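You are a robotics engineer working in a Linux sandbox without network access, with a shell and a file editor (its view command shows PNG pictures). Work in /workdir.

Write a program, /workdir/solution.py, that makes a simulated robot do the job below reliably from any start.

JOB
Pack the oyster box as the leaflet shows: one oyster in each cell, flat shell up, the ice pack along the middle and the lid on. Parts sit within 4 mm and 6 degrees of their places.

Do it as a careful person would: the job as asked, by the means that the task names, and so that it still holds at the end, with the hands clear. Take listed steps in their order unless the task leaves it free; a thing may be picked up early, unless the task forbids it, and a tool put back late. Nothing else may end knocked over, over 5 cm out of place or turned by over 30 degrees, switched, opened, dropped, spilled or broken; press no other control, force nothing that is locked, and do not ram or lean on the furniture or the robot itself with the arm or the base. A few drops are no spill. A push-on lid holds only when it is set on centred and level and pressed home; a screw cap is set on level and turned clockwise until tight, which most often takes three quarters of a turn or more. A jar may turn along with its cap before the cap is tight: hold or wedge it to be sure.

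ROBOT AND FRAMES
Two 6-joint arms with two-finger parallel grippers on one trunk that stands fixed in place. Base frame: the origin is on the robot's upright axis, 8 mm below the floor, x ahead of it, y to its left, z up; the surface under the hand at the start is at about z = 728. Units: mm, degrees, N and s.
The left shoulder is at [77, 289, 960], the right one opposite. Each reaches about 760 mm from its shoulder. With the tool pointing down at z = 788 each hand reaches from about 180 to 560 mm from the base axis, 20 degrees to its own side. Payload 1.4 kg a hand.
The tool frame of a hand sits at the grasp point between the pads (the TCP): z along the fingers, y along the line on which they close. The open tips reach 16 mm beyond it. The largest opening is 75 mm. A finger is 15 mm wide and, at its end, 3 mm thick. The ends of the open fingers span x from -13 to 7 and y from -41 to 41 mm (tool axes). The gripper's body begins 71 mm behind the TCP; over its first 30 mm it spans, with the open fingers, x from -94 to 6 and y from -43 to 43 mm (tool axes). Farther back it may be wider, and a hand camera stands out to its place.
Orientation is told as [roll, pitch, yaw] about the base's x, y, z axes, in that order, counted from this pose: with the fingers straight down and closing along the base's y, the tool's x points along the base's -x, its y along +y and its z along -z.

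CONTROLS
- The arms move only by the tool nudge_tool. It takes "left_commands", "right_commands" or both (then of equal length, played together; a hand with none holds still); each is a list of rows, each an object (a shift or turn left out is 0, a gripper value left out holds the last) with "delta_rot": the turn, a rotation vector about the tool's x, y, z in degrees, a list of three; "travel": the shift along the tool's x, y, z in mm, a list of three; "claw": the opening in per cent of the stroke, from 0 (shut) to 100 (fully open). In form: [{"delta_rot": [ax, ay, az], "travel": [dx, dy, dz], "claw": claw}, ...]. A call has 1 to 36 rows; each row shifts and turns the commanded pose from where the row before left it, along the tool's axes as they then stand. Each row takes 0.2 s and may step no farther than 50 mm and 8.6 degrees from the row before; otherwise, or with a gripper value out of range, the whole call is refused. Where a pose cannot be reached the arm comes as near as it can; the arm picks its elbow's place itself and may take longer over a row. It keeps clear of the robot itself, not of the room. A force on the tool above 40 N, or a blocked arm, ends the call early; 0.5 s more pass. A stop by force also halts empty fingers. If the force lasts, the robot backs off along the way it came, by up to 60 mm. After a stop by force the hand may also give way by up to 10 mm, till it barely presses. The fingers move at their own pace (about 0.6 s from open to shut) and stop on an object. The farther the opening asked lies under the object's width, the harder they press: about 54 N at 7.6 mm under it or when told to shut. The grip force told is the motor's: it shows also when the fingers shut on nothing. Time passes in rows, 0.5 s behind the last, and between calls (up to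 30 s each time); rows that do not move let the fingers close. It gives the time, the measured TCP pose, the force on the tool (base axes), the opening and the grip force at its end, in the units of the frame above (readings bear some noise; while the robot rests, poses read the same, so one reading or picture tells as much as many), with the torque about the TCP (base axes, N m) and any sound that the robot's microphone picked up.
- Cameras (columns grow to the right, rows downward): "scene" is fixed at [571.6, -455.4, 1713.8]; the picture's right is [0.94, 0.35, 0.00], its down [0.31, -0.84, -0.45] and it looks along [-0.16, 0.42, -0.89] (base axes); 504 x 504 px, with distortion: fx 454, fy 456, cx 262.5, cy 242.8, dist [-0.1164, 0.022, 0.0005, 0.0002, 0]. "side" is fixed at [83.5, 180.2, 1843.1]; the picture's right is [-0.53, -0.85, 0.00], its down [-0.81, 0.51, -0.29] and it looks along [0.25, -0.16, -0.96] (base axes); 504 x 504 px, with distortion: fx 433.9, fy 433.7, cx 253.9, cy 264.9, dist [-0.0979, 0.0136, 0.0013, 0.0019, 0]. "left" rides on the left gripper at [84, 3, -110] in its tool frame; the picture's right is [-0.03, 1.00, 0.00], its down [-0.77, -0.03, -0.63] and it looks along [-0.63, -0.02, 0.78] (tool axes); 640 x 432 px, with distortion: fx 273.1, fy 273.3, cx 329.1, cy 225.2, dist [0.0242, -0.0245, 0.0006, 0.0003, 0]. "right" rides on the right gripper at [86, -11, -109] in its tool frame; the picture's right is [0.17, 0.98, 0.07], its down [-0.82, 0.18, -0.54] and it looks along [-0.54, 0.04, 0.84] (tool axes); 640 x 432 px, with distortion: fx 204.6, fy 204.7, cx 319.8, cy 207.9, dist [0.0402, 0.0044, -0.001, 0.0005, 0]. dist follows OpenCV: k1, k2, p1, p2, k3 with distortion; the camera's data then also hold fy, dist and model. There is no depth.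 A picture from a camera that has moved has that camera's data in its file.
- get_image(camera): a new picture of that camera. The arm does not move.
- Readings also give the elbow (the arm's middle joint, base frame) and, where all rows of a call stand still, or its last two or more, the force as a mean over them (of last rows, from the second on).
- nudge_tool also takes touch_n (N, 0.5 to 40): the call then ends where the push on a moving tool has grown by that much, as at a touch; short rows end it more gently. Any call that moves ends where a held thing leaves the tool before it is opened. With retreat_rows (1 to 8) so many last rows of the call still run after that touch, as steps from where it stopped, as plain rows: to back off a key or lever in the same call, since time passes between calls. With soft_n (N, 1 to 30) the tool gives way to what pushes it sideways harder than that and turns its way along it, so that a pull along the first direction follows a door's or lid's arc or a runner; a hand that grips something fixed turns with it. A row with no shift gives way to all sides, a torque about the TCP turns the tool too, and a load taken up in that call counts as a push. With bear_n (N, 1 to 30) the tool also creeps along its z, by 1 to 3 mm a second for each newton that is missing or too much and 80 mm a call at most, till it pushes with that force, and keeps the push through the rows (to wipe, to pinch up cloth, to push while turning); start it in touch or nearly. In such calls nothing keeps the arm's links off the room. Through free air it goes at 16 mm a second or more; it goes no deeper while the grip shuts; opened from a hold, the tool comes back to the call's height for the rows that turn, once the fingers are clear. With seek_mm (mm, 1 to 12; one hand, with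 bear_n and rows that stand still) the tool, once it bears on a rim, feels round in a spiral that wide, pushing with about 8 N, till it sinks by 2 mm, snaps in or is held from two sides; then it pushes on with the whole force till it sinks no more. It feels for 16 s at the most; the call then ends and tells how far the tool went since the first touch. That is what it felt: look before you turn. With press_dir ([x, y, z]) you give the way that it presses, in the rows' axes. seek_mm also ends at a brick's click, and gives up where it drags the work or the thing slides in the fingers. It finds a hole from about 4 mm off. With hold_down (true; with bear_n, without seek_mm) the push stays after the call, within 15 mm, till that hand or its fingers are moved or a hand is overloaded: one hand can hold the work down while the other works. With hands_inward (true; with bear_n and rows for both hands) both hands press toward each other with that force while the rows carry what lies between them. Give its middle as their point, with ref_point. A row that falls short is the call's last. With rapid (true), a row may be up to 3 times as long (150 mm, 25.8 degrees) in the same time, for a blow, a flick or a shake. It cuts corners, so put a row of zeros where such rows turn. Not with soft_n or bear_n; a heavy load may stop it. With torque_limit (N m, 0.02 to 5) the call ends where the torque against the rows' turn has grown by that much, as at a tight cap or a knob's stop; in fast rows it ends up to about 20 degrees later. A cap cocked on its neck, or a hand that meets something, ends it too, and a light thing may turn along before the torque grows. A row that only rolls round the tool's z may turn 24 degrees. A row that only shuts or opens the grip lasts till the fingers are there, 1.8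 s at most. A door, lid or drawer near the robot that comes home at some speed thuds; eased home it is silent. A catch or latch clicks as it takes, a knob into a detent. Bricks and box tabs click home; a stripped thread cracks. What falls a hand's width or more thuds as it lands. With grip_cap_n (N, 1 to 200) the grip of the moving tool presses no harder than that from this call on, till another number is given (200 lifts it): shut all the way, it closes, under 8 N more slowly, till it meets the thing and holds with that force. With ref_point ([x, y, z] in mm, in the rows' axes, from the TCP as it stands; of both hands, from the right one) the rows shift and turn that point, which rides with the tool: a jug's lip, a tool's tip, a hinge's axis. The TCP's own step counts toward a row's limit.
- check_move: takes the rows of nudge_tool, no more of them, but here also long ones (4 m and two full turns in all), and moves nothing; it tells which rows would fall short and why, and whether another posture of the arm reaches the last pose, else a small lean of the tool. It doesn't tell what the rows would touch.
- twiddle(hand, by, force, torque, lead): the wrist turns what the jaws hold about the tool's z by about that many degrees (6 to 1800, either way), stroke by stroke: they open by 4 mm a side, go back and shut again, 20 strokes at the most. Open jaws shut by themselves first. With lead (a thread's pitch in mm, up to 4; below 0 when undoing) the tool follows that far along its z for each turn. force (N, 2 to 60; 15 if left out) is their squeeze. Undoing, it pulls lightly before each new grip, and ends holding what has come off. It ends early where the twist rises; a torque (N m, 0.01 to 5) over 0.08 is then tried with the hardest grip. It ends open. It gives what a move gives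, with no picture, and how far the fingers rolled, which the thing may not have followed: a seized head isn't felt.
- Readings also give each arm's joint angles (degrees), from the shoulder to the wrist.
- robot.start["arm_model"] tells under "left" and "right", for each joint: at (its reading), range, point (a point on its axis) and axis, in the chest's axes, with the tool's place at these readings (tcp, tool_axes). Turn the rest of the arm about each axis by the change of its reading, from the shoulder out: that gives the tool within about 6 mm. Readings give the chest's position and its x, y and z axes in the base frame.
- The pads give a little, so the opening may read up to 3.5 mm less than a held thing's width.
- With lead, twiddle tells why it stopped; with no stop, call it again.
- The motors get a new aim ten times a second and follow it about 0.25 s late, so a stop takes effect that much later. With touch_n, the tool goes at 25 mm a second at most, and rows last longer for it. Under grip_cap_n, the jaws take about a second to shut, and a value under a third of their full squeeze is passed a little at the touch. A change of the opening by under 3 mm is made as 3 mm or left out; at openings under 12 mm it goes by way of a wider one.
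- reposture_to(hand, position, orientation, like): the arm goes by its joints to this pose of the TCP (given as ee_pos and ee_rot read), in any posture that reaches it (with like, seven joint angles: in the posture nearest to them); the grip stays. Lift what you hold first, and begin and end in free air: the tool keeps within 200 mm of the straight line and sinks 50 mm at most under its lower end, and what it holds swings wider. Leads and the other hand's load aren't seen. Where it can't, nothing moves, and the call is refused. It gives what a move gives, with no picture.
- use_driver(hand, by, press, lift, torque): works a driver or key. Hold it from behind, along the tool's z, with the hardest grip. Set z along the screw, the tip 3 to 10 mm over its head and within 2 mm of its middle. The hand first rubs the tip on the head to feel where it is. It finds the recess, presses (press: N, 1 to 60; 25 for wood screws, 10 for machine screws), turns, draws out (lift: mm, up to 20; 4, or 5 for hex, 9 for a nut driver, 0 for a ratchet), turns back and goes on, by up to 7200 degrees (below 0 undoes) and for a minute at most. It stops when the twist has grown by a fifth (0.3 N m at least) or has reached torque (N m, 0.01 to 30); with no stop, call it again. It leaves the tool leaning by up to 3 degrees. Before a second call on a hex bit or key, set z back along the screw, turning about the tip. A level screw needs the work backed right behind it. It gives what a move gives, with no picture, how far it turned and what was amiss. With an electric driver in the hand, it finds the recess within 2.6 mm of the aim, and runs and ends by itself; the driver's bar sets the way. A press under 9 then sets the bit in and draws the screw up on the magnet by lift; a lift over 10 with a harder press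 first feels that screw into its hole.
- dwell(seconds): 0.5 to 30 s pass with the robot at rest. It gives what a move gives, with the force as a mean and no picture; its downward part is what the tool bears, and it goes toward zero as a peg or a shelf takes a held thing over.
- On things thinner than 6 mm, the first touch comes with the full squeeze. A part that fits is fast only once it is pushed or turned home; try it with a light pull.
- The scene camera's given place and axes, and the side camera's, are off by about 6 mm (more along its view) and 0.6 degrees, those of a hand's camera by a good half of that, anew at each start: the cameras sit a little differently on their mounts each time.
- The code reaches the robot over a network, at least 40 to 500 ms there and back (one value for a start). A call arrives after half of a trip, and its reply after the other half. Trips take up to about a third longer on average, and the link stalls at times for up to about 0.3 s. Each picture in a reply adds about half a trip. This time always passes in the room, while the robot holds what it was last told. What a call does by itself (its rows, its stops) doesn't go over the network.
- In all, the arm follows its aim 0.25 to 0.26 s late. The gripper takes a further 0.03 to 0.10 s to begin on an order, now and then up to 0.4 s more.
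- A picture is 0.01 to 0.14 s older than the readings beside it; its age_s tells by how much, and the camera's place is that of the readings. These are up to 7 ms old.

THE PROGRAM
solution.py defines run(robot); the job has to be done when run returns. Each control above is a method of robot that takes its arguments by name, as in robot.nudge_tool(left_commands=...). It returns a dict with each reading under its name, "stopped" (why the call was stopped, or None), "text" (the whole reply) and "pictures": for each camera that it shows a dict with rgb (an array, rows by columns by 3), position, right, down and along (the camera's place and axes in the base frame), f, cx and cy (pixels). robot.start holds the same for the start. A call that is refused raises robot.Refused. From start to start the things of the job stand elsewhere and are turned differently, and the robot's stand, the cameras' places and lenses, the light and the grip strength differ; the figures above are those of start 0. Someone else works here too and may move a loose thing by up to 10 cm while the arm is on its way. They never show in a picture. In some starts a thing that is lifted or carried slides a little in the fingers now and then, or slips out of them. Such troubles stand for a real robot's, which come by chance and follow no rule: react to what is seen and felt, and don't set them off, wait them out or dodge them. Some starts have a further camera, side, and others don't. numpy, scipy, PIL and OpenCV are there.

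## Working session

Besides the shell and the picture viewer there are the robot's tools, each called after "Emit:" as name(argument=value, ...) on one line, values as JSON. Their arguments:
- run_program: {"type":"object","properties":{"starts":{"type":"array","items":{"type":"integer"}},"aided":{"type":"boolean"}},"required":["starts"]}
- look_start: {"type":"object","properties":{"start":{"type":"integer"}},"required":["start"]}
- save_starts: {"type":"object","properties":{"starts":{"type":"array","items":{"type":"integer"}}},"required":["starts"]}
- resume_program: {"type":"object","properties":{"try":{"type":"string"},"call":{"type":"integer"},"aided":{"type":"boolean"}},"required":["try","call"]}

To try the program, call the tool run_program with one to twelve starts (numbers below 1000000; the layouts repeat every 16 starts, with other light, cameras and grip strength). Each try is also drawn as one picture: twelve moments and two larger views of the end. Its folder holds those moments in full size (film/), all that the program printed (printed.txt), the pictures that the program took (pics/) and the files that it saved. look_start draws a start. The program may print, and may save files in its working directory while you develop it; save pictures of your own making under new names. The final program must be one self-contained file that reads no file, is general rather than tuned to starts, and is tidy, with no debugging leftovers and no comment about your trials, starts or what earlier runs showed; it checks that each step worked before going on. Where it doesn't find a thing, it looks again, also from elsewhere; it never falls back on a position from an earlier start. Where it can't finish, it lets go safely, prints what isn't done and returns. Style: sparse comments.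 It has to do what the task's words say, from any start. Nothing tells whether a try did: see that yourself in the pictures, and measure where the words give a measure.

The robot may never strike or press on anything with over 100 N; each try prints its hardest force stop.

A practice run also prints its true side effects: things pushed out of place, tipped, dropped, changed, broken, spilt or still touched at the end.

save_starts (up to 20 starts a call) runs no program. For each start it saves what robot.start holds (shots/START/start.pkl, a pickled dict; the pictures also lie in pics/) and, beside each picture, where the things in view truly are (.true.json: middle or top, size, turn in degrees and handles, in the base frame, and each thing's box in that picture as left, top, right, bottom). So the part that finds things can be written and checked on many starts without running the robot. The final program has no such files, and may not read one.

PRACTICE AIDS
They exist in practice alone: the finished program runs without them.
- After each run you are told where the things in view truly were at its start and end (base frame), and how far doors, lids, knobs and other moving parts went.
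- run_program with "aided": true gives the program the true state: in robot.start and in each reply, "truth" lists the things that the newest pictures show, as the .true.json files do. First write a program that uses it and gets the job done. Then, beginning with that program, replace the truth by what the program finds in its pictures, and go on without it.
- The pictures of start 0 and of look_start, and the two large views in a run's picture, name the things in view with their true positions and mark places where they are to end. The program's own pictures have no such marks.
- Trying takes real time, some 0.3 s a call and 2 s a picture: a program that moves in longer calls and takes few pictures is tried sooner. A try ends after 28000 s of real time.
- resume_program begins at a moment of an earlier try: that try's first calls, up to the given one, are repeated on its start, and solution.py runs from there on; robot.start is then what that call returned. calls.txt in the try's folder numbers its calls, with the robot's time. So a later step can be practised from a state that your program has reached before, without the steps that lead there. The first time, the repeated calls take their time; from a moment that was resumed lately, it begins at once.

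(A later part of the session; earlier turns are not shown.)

```bash
cd /workdir; sed -n 330,610p src/09_job.py
```

```text
            arm.press(-8 * UP)
            self.inspect(errand, strict=False)
            if errand.height < 3 and abs(part.pose[2, 0]) < 2 * DEG:
                return
            self.shift_grip(errand)
        raise Trouble(f"the {part.kind} does not go down to the bottom")

    def shift_grip(self, errand):
        """Lets a divider that stands in its slots settle, and takes it anew."""
        arm = errand.arm
        arm.set_gap(16)
        arm.steer(arm.above(arm.pose, 4), touching=True)
        for height in 9, 0:
            arm.steer(arm.above(errand.goal @ errand.holding, height), 4, touching=True)
        arm.set_gap(0)
        arm.held = inverse(errand.holding)

    def hangs_level(self, errand):
        self.inspect(errand)
        return abs(errand.part.pose[2, 0]) < 2.5 * DEG

    def ease_in(self, errand, depth, sway):
        """Lowers a part into a shallow seat."""
        arm, depth = errand.arm, depth * self.table.scale
        arm.steer(errand.hand(depth + 5), 4)
        self.inspect(errand)
        arm.settle(errand.hand(depth + 4), 1, 6)
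        errand.wiggle(depth + 2, -4, sway)

    def stand_in_block(self, errand):
        for offset in 0, 1.2, -1.2:
            errand.place = errand.old_place @ shift(y=offset)
            self.ease_in(errand, BLOCK_TOP - BLOCK_PLATE + 3, (0, 1, 0.4))
            if errand.height < 4:
                return
        raise Trouble(f"the {errand.part.kind} does not go back into the block")

    def lay_down(self, errand):
        arm = errand.arm
        arm.steer(errand.hand(self.planner.rise(errand.goal) - 9))
        arm.steer(errand.hand(14), 6)
        errand.expect_below(22)
        self.inspect(errand)
        offset = np.zeros(3)
        for tolerance in 1.2, 1.4, 1.6, 2, 2.4:
            arm.settle(errand.hand(10, *offset), 1.5, 3)
            arm.steer(errand.hand(-1.5, *offset), 3, touching=True)
            if errand.height > 2:
                arm.steer(errand.hand(-5, *offset), 3, touching=True)
            errand.expect_below(6)
            self.inspect(errand, strict=False)
            miss = to_twist(inverse(errand.goal) @ errand.part.pose)[[0, 1, 5]]
            if not errand.to_box or np.linalg.norm(miss * (1, 1, 0.5)) < tolerance:
                break
            offset = np.clip(offset - 0.5 * miss, -3, 3)

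    def hold_suits(self, errand):
        """Whether the part, as it now sits in the fingers, can be brought into its place."""
        arm = errand.arm
        if errand.part.kind == "oyster":
            errand.lean, space = self.planner.lean(arm, errand.goal)
            return space > -3.5
        height = 50 if "divider" in errand.part.kind else 10
        return difference(errand.hand(height) @ arm.held, errand.goal)[1] < 2.5

    def put(self, errand):
        part, arm, box = errand.part, errand.arm, self.table.the("box")
        may_turn_back = errand.to_box and not self.planner.in_box(errand.origin)
        errand.tries += 1
        if may_turn_back and errand.tries > 4:
            return self.put_back(errand)
        self.move(arm, arm.solve(errand.hand(self.planner.rise(errand.goal))))
        if overturned(errand.origin):
            return self.put_overturned(errand)
        if errand.to_box and part.kind != "oyster":
            part.pose = arm.pose @ arm.held
            errand.watcher, q = self.planner.viewpoint([self.planner.other(arm)], [part, box], [self.picture(arm)],
                                                       arm.solids(arm.solve(errand.hand(0))))
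            self.move(errand.watcher, q, STROKE)
        self.inspect(errand, reach=24 if errand.watcher else 0)
        if errand.to_box and not self.hold_suits(errand) and may_turn_back:
            return self.put_back(errand)
        if "divider" in part.kind:
            return self.put_divider(errand)
        if errand.to_box and part.kind == "lid":
            self.ease_in(errand, LID_PLUG, (2, 2, 0.5))
            arm.press(-28 * UP)
            errand.expect_below(4)
        else:
            self.lay_down(errand)
        part.pose = errand.goal @ levelled(inverse(errand.goal) @ arm.pose @ arm.held, 0)
        self.release(arm)
        views = [self.picture(each) for each in (arm, errand.watcher) if each]
        if errand.to_box:
            self.sight(box, views)
        self.confirm(part, views, level(3, 3, 120 / part.shape.radius, 0.5, 0.5))

    def put_divider(self, errand):
        if errand.to_box:
            self.slot_in(errand)
        else:
            self.stand_in_block(errand)
        errand.part.pose = errand.goal
        self.release(errand.arm)

    def put_overturned(self, errand):
        errand.arm.steer(errand.hand(1), 4, touching=True)
        errand.part.pose = errand.goal
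        self.release(errand.arm)
        self.find_again(errand.part)

    def put_back(self, errand):
        errand.turn_back()
        try:
            self.put(errand)
        except Trouble:
            errand.set_out()
            raise

    # Packing

    def misfit(self, part, slot):
        return misfit(part.pose, self.table.the("box").pose @ slot)

    def advance(self, parts, slots):
        """Does the next carry toward these slots, or the slides that it needs; tells whether it did any."""
        block, box = self.table.the("block"), self.table.the("box")
        if all(arm.load is None for arm in self.arms):
            pairs = [(part, slot) for part, slot in self.planner.assignment(parts, slots)[1] if self.misfit(part, slot) > 0.75]
            if not pairs:
                return False
            if fallen := [part for part in parts if part.kind == "oyster" and lies_on_side(part.pose)]:
                self.roll_upright(fallen[0])
                return True
            leg = self.planner.any_carry(pairs)
            self.part = leg.part if leg else pairs[0][0]
            if (leg is None or leg.strain > 6) and self.bring_nearer(self.part):
                return True
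            if leg is None and self.shift_box():
                return True
            if leg is None and self.part.kind == "oyster":
                leg = self.planner.any_carry(pairs, by_end=True)
            if leg is None:
                raise Trouble(f"no hand can bring the {self.part.kind} to its place")
            source = block if "divider" in leg.part.kind and leg.part in self.riders(block) else TRUNK
            self.errand = Errand(leg, source, box if self.planner.in_box(leg.goal) else TRUNK)
            self.pick(leg)
        self.put(self.errand)
        return True

    def bring_nearer(self, part):
        legs = self.planner.slides_into_reach(part)
        for leg in legs:
            self.slide(leg)
        return bool(legs)

    def shift_box(self):
        leg = self.planner.box_slide()
        if leg:
            self.slide(leg)
        return bool(leg)

    def prepare_box(self):
        box = self.table.the("box")
        if difference(box.pose, self.homes[box])[0] < 8:
            self.shift_box()

    def tidy_up(self):
        """Slides the block or the box back if it has come far from its place."""
        for part, home in self.homes.items():
            if np.any(np.greater(difference(part.pose, home), (43, 25))):
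                goals = between(part.pose, home, 12, 8)[-3:]
                leg = self.planner.slide(part, goals, np.arange(3, 0, -1))
                if leg is None:
                    raise Trouble(f"the {part.kind} cannot be slid back")
                self.slide(leg)
                return True
        return False

    def lift_hands(self):
        for arm in self.arms:
            if arm.load and arm.gap < 1:
                self.lose(arm)
            if not arm.load and arm.reading("gripper_force") > 5:
                arm.set_gap(arm.gap + 5)
            lowest = arm.pose @ arm.held if arm.load else raised(arm.pose, -30)
            floor = self.table.height + (RIM * self.table.scale + 14 if self.planner.in_box(lowest) else 35)
            if lowest[2, 3] < floor - 5:
                arm.steer(arm.above(arm.pose, floor - lowest[2, 3]), 5, touching=True)

    def recover(self):
        """Gets the hands clear and sees how things stand."""
        self.lift_hands()
        block, box = self.table.the("block"), self.table.the("box")
        parts = [block] if self.part in self.riders(block) else [box] if self.errand else []
        if not any(arm.load for arm in self.arms):
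            parts.append(self.part)
        for part in [part for part in parts if not self.locate(part)]:
            if not self.locate(part):
                raise Trouble(f"the {part.kind} was not found")
        for other in self.table.every("oyster"):
            if other is not self.part and other.clearance(self.part) < 3:
                self.locate(other)

    def persist(self, step, rounds):
        """Repeats a step until it has nothing more to do, taking stock whenever it went wrong."""
        troubles = []
        for _ in range(rounds):
            try:
                if troubles and self.part:
                    self.recover()
                if not step():
                    return
                troubles = []
            except Trouble as trouble:
                troubles.append(str(trouble))
                if troubles.count(str(trouble)) > PATIENCE:
                    raise
                print(f"Trying again: {trouble}.")
        raise Trouble(troubles[-1] if troubles else f"the {self.part.kind} does not come to lie in its place")

    def attempt(self, step, rounds):
        """Like persist, for a step without which the packing can go on."""
        try:
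            self.persist(step, rounds)
        except Trouble as trouble:
            print(f"Going on, though {trouble}.")
            self.lift_hands()

    def pack(self, kind, spots, height, turns):
        choices = [[[shift(*np.multiply((x, y, height), self.table.scale)) @ turn_z(yaw) for yaw in yaws]
                    for x, y in spots] for yaws in turns]
        parts = self.table.every(kind)
        slots = min(choices, key=lambda slots: self.planner.assignment(parts, slots)[0])
        self.persist(lambda: self.advance(parts, slots), 7 + 3 * len(parts))
        self.left_to_do.remove(kind)
        if kind in ("short divider", "ice pack"):
            self.attempt(self.tidy_up, 6)

    def let_go(self, arm):
        """Takes a held part back to where it came from or, failing that, lowers it until it rests on something."""
        try:
            self.put_back(self.errand)
        except Trouble:
            while arm.load:
                hand = raised(arm.pose, -12)
                arm.steer(arm.above(hand, 0), 3, touching=True)
                if (arm.pose - hand)[2, 3] > 6:
                    arm.load.pose = arm.pose @ arm.held
                    self.release(arm)

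    def withdraw(self):
        self.lift_hands()
        for arm in sorted(self.arms, key=lambda arm: arm.load is None):
            if arm.load:
                self.let_go(arm)
            self.park(arm)


def run(robot):
    job = Job(robot)
    try:
        job.persist(job.survey, 3)
        job.attempt(job.prepare_box, 3)
        for step in STEPS:
            job.pack(*step)
    except (Trouble, robot.Refused) as trouble:
        print(f"Giving up: {trouble}. Not packed: {', '.join(job.left_to_do)}.")
    else:
        print("The box is packed and closed.")
    try:
        job.withdraw()
    except (Trouble, robot.Refused) as trouble:
        print(f"The hands may not be clear: {trouble}.")
```

Emit:
resume_program(try="038_start64", call=326, aided=true)

```text
start 64: the program ran to its end; ended at 1629 s after 114 calls; force stops 0; side effects: none; picture: runs/039_start64/film.png
truly, at the start (base frame, mm): oyster box middle [394.0, 88.0, 763.0], turned 166.0 degrees; long divider middle [554.0, 348.0, 757.0], turned -101.0 degrees; short divider middle [590.0, 341.0, 757.0], turned 79.0 degrees; short divider middle [625.0, 334.0, 757.0], turned 79.0 degrees; cupped oyster middle [371.0, -134.0, 752.0], turned 101.0 degrees; cupped oyster middle [352.0, -214.0, 752.0], turned 51.0 degrees; cupped oyster middle [311.0, -285.0, 752.0], turned 19.0 degrees; cupped oyster middle [283.0, -98.0, 752.0], turned 19.0 degrees; cupped oyster middle [249.0, -181.0, 752.0], turned 19.0 degrees; cupped oyster middle [227.0, -263.0, 752.0], turned -131.0 degrees; ice pack middle [560.0, -279.0, 737.0], turned 97.0 degrees; box lid middle [406.0, 375.0, 743.0], turned -104.0 degrees; ice pan middle [302.0, -196.0, 738.0], turned -110.0 degrees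; divider block middle [590.0, 341.0, 739.0], turned -101.0 degrees
truly, at the end (base frame, mm): oyster box middle [394.0, 101.0, 763.0], turned 166.0 degrees; long divider middle [393.0, 101.0, 754.0], turned 166.0 degrees; short divider middle [353.0, 111.0, 754.0], turned 76.0 degrees; short divider middle [434.0, 91.0, 754.0], turned -104.0 degrees; cupped oyster middle [372.0, -135.0, 752.0], turned 102.0 degrees; cupped oyster middle [324.0, -202.0, 752.0], turned 51.0 degrees; cupped oyster middle [307.0, -119.0, 752.0], turned -52.0 degrees; cupped oyster middle [327.0, 173.0, 747.0], turned -14.0 degrees; cupped oyster middle [299.0, 72.0, 747.0], turned -14.0 degrees; cupped oyster middle [486.0, 130.0, 747.0], turned -14.0 degrees; ice pack middle [560.0, -279.0, 737.0], turned 97.0 degrees; box lid middle [406.0, 375.0, 743.0], turned -104.0 degrees; leaflet middle [721.0, 23.0, 853.0], turned -97.0 degrees; divider block middle [593.0, 340.0, 739.0], turned -101.0 degrees; ice pan middle [302.0, -197.0, 738.0], turned -110.0 degrees; yellow gift tin middle [187.0, -786.0, 739.0], turned -13.0 degrees
```

```bash
cd /workdir; cut -c1-200 runs/039_start64/out.txt | head -120; cat runs/039_start64/printed.txt | tail -20
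```

```text
191 t1171   align#1 box 0.88 1385 [-0.  0. -0.  0.  0. -0.]
191 t1171   align#2 box 0.88 1385 [-0.  0. -0.  0.  0. -0.]
191 t1171  SEARCH box [393. 100. 728.] 0.88 1385
191 t1171 LOCATED box [393. 100. 728.]
196 t1195   align#3 oyster 1.59 100 [ 0. -0.  0. -0.  0.  0.]
196 t1195  SEARCH oyster [361. -45. 740.] 1.59 100
196 t1195 LOCATED oyster [361. -45. 740.]
201 t1240   align#4 oyster 0.84 146 [ 0.  -0.1  0.   0.   0.  -0.5]
201 t1240   align#5 oyster 0.84 146 [-0.1  0.   0.   0.  -0.  -0.1]
201 t1240   align#6 oyster 0.93 137 [ 3.2 -0.5 -0.  -0.   0.  -8.3]
201 t1240   align#7 oyster 0.79 140 [-0.8  0.5 -0.  -0.   0.   1.4]
201 t1240   align#8 oyster 0.78 139 [-0.1  1.3  0.  -0.   0.   4.8]
201 t1240   align#9 oyster 0.79 140 [-0.8  0.5 -0.  -0.   0.   1.4]
201 t1240   align#10 oyster 0.78 139 [-0.1  1.3  0.  -0.   0.   4.8]
201 t1240  SEARCH oyster [ 306. -115.  769.] 0.97 148
207 t1298   align#11 oyster 0.86 244 [ 0.5  0.5  0.  -0.  -0.  -3.4]
207 t1298   align#12 oyster 0.79 262 [ 3.8  7.7 -0.  -0.   0.   8.7]
207 t1298   align#13 oyster 0.90 254 [ 0. -0. -0. -0.  0.  0.]
207 t1298   align#14 oyster 0.90 254 [ 0.  0. -0. -0.  0.  0.]
207 t1298   align#15 oyster 0.86 244 [ 0.5  0.5  0.  -0.  -0.  -3.4]
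207 t1298   align#16 oyster 0.79 262 [ 3.8  7.7 -0.  -0.   0.   8.7]
207 t1298   align#17 oyster 0.86 244 [ 0.5  0.5  0.  -0.  -0.  -3.4]
207 t1298   align#18 oyster 0.79 262 [ 3.8  7.7 -0.  -0.   0.   8.7]
207 t1298  SEARCH oyster [ 304. -117.  770.] 0.97 272
211 t1340   align#19 oyster 0.81 419 [ 1.5  0.5 -0.   0.  -0.   2.8]
211 t1340   align#20 oyster 0.82 419 [-0.2  0.1 -0.   0.  -0.   0.4]
211 t1340   align#21 oyster 0.91 401 [-3.6  2.4 -0.  -0.  -0.  -3.3]
211 t1340   align#22 oyster 0.75 410 [-0.7  1.1 -0.  -0.  -0.  -1.1]
211 t1340   align#23 oyster 0.77 414 [10.3 -5.2 -0.   0.  -0.  -0.8]
211 t1340   align#24 oyster 0.75 410 [-0.7  1.1 -0.  -0.  -0.  -1.1]
211 t1340   align#25 oyster 0.77 414 [10.3 -5.2 -0.   0.  -0.  -0.8]
211 t1340  SEARCH oyster [ 310. -120.  769.] 0.96 407
211 t1340 LOCATED oyster [ 310. -120.  769.]
211 t1340 ck
211 t1340  MISFIT 0.60 oyster [-2.   1.3 -0.1  0.   0.   0. ]
214 t1388  steer [-3.9 1.3 44.6|0.6 0.7 -0.3] -> [1.0 -0.5 -0.7|0.1 -0.1 0.1]
215 t1392  steer [-3.0 34.3 -0.7|0.1 -0.1 0.1] -> [1.2 1.5 0.5|-0.1 -0.0 -0.0]
216 t1396  steer [1.2 1.5 -47.9|-0.1 -0.0 -0.0] -> [1.9 0.8 -1.6|-0.3 0.3 0.1]
222 t1419    align#26 oyster 1.93 100 [-0.  0.  0.  0.  0.  0.]
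222 t1419   SEARCH oyster [370. -54. 728.] 1.93 100
222 t1419  LOCATED oyster [370. -54. 728.]
222 t1419 ck
222 t1419  MISFIT 0.60 oyster [-2.   1.3 -0.1  0.   0.   0. ]
222 t1419  GRIP left oyster [ 249. -181.  738.] x-8 p-15 r-4 to [299.  69. 734.]
226 t1464   align#27 oyster 1.86 100 [2.3 1.2 0.  0.  0.  0.6]
227 t1467   steer [-7.2 2.5 18.4|0.5 0.2 -0.7] -> [-2.0 2.0 0.1|0.8 0.2 -0.1]
228 t1467   align#28 oyster 1.86 100 [-0.4 -0.1  0.1 -0.  -0.   0.1]
229 t1471   steer [-0.4 1.2 22.6|0.7 0.2 -0.2] -> [-0.6 -0.3 -0.7|-0.2 0.4 0.3]
231 t1476  steer [-0.6 -0.3 -59.9|-0.1 0.3 0.2] -> [1.8 0.7 -1.6|0.2 -0.4 0.0]
231 t1476  PUT oyster
233 t1481   align#29 box 0.87 569 [-3.  -1.5 -0.7  0.6 -0.3 -0.3]
233 t1481   align#30 box 0.86 570 [ 0.1  0.1 -0.1  0.2 -0.1 -0. ]
233 t1481   align#31 oyster 1.79 100 [ 0.8 -0.1  0.4  0.3 -0.9  0.3]
233 t1481   align#32 oyster 1.79 100 [ 1.5 -0.1 -0.9  0.1 -0.8 -0. ]
233 t1481   lean [0. 0.] -0.1
234 t1484   steer [-3.4 -3.0 6.8|-0.2 -0.4 0.5] -> [1.0 0.5 -1.2|-0.1 0.1 0.1]
235 t1488   steer [1.0 0.5 53.2|-0.1 0.1 0.1] -> [-2.2 2.5 0.4|0.2 -0.0 -0.0]
235 t1488   height 14.4
236 t1488   align#33 box 0.83 540 [ 0.2  1.  -1.   0.4 -0.5 -0.3]
236 t1488   align#34 box 0.83 540 [ 0.   0.1 -0.   0.1 -0.1 -0. ]
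236 t1488   align#35 oyster 1.78 100 [ 0.6 -0.  -0.4 -0.1 -0.3 -0.3]
236 t1488   align#36 oyster 1.79 100 [ 2.  -0.1 -1.3  0.  -0.9  0. ]
237 t1492   steer [-1.8 2.3 4.2|-0.3 -0.0 -0.0] -> [1.5 -0.0 -0.7|-0.4 0.0 -0.0]
238 t1494   steer [1.5 -0.0 10.8|-0.4 0.0 -0.0] -> [0.0 0.3 0.6|-0.4 0.2 0.0]
238 t1494   height -0.9
239 t1494   align#37 box 0.83 498 [-0.1  0.1 -1.   0.5 -0.5 -0.1]
239 t1494   align#38 box 0.84 499 [ 0.1  0.1 -0.   0.1 -0.1 -0. ]
239 t1494   align#39 oyster 1.72 100 [ 0.2  0.  -0.1 -0.  -0.2 -0.5]
239 t1494   align#40 oyster 1.72 100 [ 0.8 -0.  -0.5  0.  -0.4 -0. ]
239 t1494   RELEASE [ 0.3  0.1 -1.3 -0.1 -0.4 -0.4]
240 t1497    gap 56.1 -> 55.6 F 0
241 t1500    steer [-1.7 0.4 -21.9|0.0 0.0 0.0] -> [-0.5 0.5 0.1|0.3 0.2 -0.0]
242 t1502    steer [1.2 0.1 -67.6|0.3 0.2 -0.0] -> [1.7 1.1 -0.8|0.1 0.0 0.2]
243 t1504    gap 75.0 -> 74.5 F 0
244 t1504   align#41 box 0.87 663 [ 0.4 -1.9 -0.6  0.5 -0.2  0.6]
244 t1504   align#42 box 0.87 662 [ 0.   0.1 -0.1  0.1 -0.1 -0. ]
244 t1504   align#43 oyster 1.85 100 [-3.4  0.6 -0.4  0.   0.2 -0.3]
244 t1504 ck
244 t1504  MISFIT 0.82 oyster [-3.2  0.7 -0.4  0.   0.2 -0.7]
244 t1504  MISFIT 0.60 oyster [-2.   1.3 -0.1 -0.   0.  -0. ]
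244 t1504  GRIP left oyster [303.  74. 733.] x-8 p-5 r-4 to [302.  71. 734.]
246 t1508   align#44 oyster 1.84 100 [ 1.3 -1.5 -0.1  0.   0.  -0.8]
247 t1513   steer [1.0 2.4 68.0|-0.0 0.1 0.7] -> [0.5 2.3 1.1|0.2 -0.1 0.4]
248 t1513   align#45 oyster 1.85 100 [ 0.6  0.5 -0.2  0.  -0.  -0.1]
249 t1516   steer [0.0 2.9 1.1|0.4 -0.1 0.5] -> [0.1 0.4 -1.0|-0.6 0.4 0.1]
250 t1518   steer [1.7 0.0 21.0|-0.6 0.4 0.1] -> [1.3 0.5 0.4|0.1 -0.1 0.0]
252 t1524  steer [1.0 -0.1 -78.4|0.0 -0.0 0.0] -> [1.5 0.3 0.1|0.2 -0.1 0.1]
252 t1524  PUT oyster
254 t1526   align#46 box 0.87 612 [ 0.7  0.8 -0.3  0.6 -0.4 -0.1]
254 t1526   align#47 box 0.87 612 [ 0.1  0.2 -0.   0.2 -0.2 -0. ]
254 t1526   align#48 oyster 1.82 100 [ 0.3 -0.1 -0.3  0.1 -0.2  0.2]
254 t1526   align#49 oyster 1.83 100 [ 1.9 -0.1 -1.4  0.1 -1.4  0.1]
254 t1526   lean [0. 0.] 0.9
255 t1530   steer [0.4 0.4 8.6|-0.1 -0.2 0.4] -> [-0.3 -0.5 0.8|-0.2 0.3 0.1]
256 t1533   steer [-0.3 -0.5 54.8|-0.2 0.3 0.1] -> [-0.7 -0.7 -0.8|-0.3 0.4 -0.2]
256 t1533   height 13.2
257 t1533   align#50 box 0.87 536 [-0.1  0.3 -1.2  0.2 -0.7 -0.2]
257 t1533   align#51 box 0.87 538 [ 0.   0.1 -0.1  0.1 -0.1  0. ]
257 t1533   align#52 oyster 1.83 100 [ 0.3  0.  -0.4  0.1 -0.1 -0.3]
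257 t1533   align#53 oyster 1.84 100 [ 1.3 -0.1 -1.1  0.1 -0.8  0. ]
258 t1537   steer [-1.3 -0.8 3.2|-0.8 0.1 -0.3] -> [-0.3 0.6 -0.2|-0.0 0.2 -0.3]
259 t1539   steer [-0.3 0.6 11.3|-0.0 0.2 -0.3] -> [0.0 0.1 2.1|0.1 0.4 0.3]
259 t1539   height 0.6
260 t1539   align#54 box 0.70 527 [-0.1  3.8 -1.1  0.  -0.6  0. ]
260 t1539   align#55 box 0.82 520 [ 0.1 -4.  -0.1  0.2 -0.1 -0. ]
260 t1539   align#56 oyster 1.82 100 [ 0.3  0.  -0.2  0.1 -0.2 -0.4]
260 t1539   align#57 oyster 1.82 100 [ 1.  -0.1 -0.8  0.  -0.6  0.1]
260 t1539   RELEASE [ 0.3  0.3  0.3 -0.1 -0.1 -0.1]
261 t1543    gap 58.1 -> 57.7 F 0
262 t1545    steer [-1.9 0.5 -21.9|0.0 0.0 0.0] -> [-0.8 -1.0 -0.6|0.1 -0.3 -0.2]
263 t1548    steer [1.1 -1.4 -68.3|0.1 -0.3 -0.2] -> [1.0 0.1 -0.8|-0.1 -0.2 -0.1]
264 t1549    gap 75.0 -> 74.9 F 0
265 t1549   align#58 box 0.88 703 [ 0.4  0.2 -0.4  0.5 -0.3  0.2]
265 t1549   align#59 box 0.88 704 [ 0.   0.1 -0.   0.1 -0.1 -0. ]
265 t1549   align#60 oyster 1.86 100 [-2.3 -0.3 -0.4  0.   0.2  0.6]
265 t1549 ck
265 t1549  MISFIT 0.50 oyster [-2.   0.  -0.4  0.   0.2  0.6]
265 t1549  MISFIT 0.60 oyster [-2.   1.3 -0.1 -0.   0.  -0. ]
265 t1549  GRIP left oyster [370. -54. 728.] x-8 p-30 r-4 to [489. 132. 732.]
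267 t1563   align#61 oyster 1.82 100 [ 0.3 -0.1 -0.1 -0.  -0.  -0.4]
```

View /workdir/runs/039_start64/film.png

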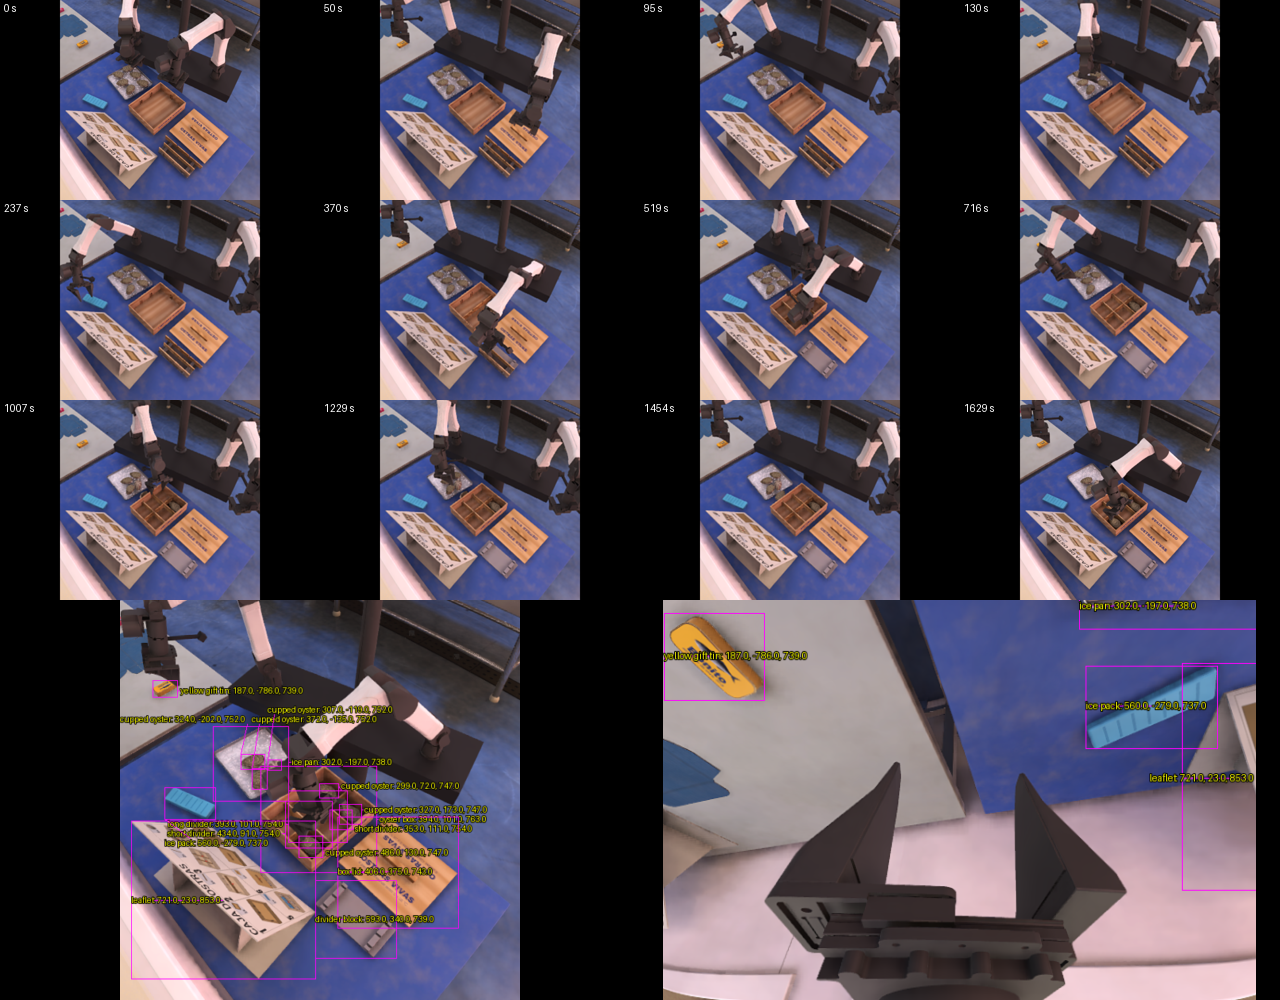

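Emit:
resume_program(try="038_start84", call=546, aided=true)

```text
start 84: the program ran to its end; ended at 4129 s after 292 calls; force stops 0; side effects: none; picture: runs/040_start84/film.png
truly, at the start (base frame, mm): oyster box middle [476.0, 128.0, 750.0], turned -7.0 degrees; long divider middle [574.0, 465.0, 744.0], turned -89.0 degrees; short divider middle [610.0, 465.0, 744.0], turned 91.0 degrees; short divider middle [646.0, 465.0, 744.0], turned 91.0 degrees; cupped oyster middle [525.0, -121.0, 738.0], turned 18.0 degrees; cupped oyster middle [495.0, -184.0, 738.0], turned 62.0 degrees; cupped oyster middle [500.0, -266.0, 738.0], turned -12.0 degrees; cupped oyster middle [412.0, -92.0, 738.0], turned 41.0 degrees; cupped oyster middle [394.0, -162.0, 738.0], turned -163.0 degrees; cupped oyster middle [377.0, -255.0, 738.0], turned -89.0 degrees; ice pack middle [728.0, -130.0, 725.0], turned 160.0 degrees; box lid middle [425.0, 452.0, 731.0], turned 91.0 degrees; yellow gift tin middle [453.0, -725.0, 727.0], turned 18.0 degrees; ice pan middle [447.0, -173.0, 724.0], turned -102.0 degrees
truly, at the end (base frame, mm): oyster box middle [476.0, 142.0, 750.0], turned -6.0 degrees; long divider middle [476.0, 142.0, 741.0], turned -6.0 degrees; short divider middle [435.0, 146.0, 741.0], turned 84.0 degrees; short divider middle [517.0, 138.0, 741.0], turned -96.0 degrees; cupped oyster middle [452.0, 11.0, 735.0], turned 104.0 degrees; cupped oyster middle [469.0, 92.0, 734.0], turned -5.0 degrees; cupped oyster middle [480.0, 193.0, 734.0], turned -6.0 degrees; cupped oyster middle [398.0, 202.0, 734.0], turned -6.0 degrees; cupped oyster middle [563.0, 183.0, 734.0], turned -5.0 degrees; cupped oyster middle [389.0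, 100.0, 734.0], turned -6.0 degrees; ice pack middle [728.0, -130.0, 725.0], turned 160.0 degrees; box lid middle [402.0, 453.0, 731.0], turned 83.0 degrees; divider block middle [609.0, 460.0, 726.0], turned -90.0 degrees; leaflet middle [804.0, 193.0, 840.0], turned -86.0 degrees; yellow gift tin middle [453.0, -725.0, 727.0], turned 18.0 degrees; ice pan middle [447.0, -173.0, 724.0], turned -102.0 degrees
Trying again: the oyster is not where it was.
Trying again: the oyster is not where it was.
Trying again: the oyster was not found.
Trying again: the oyster was not found.
Trying again: the oyster is not where it was.
Trying again: the oyster was not found.
Trying again: the oyster was not found.
Trying again: the oyster was not found.
Trying again: the oyster was not found.
```

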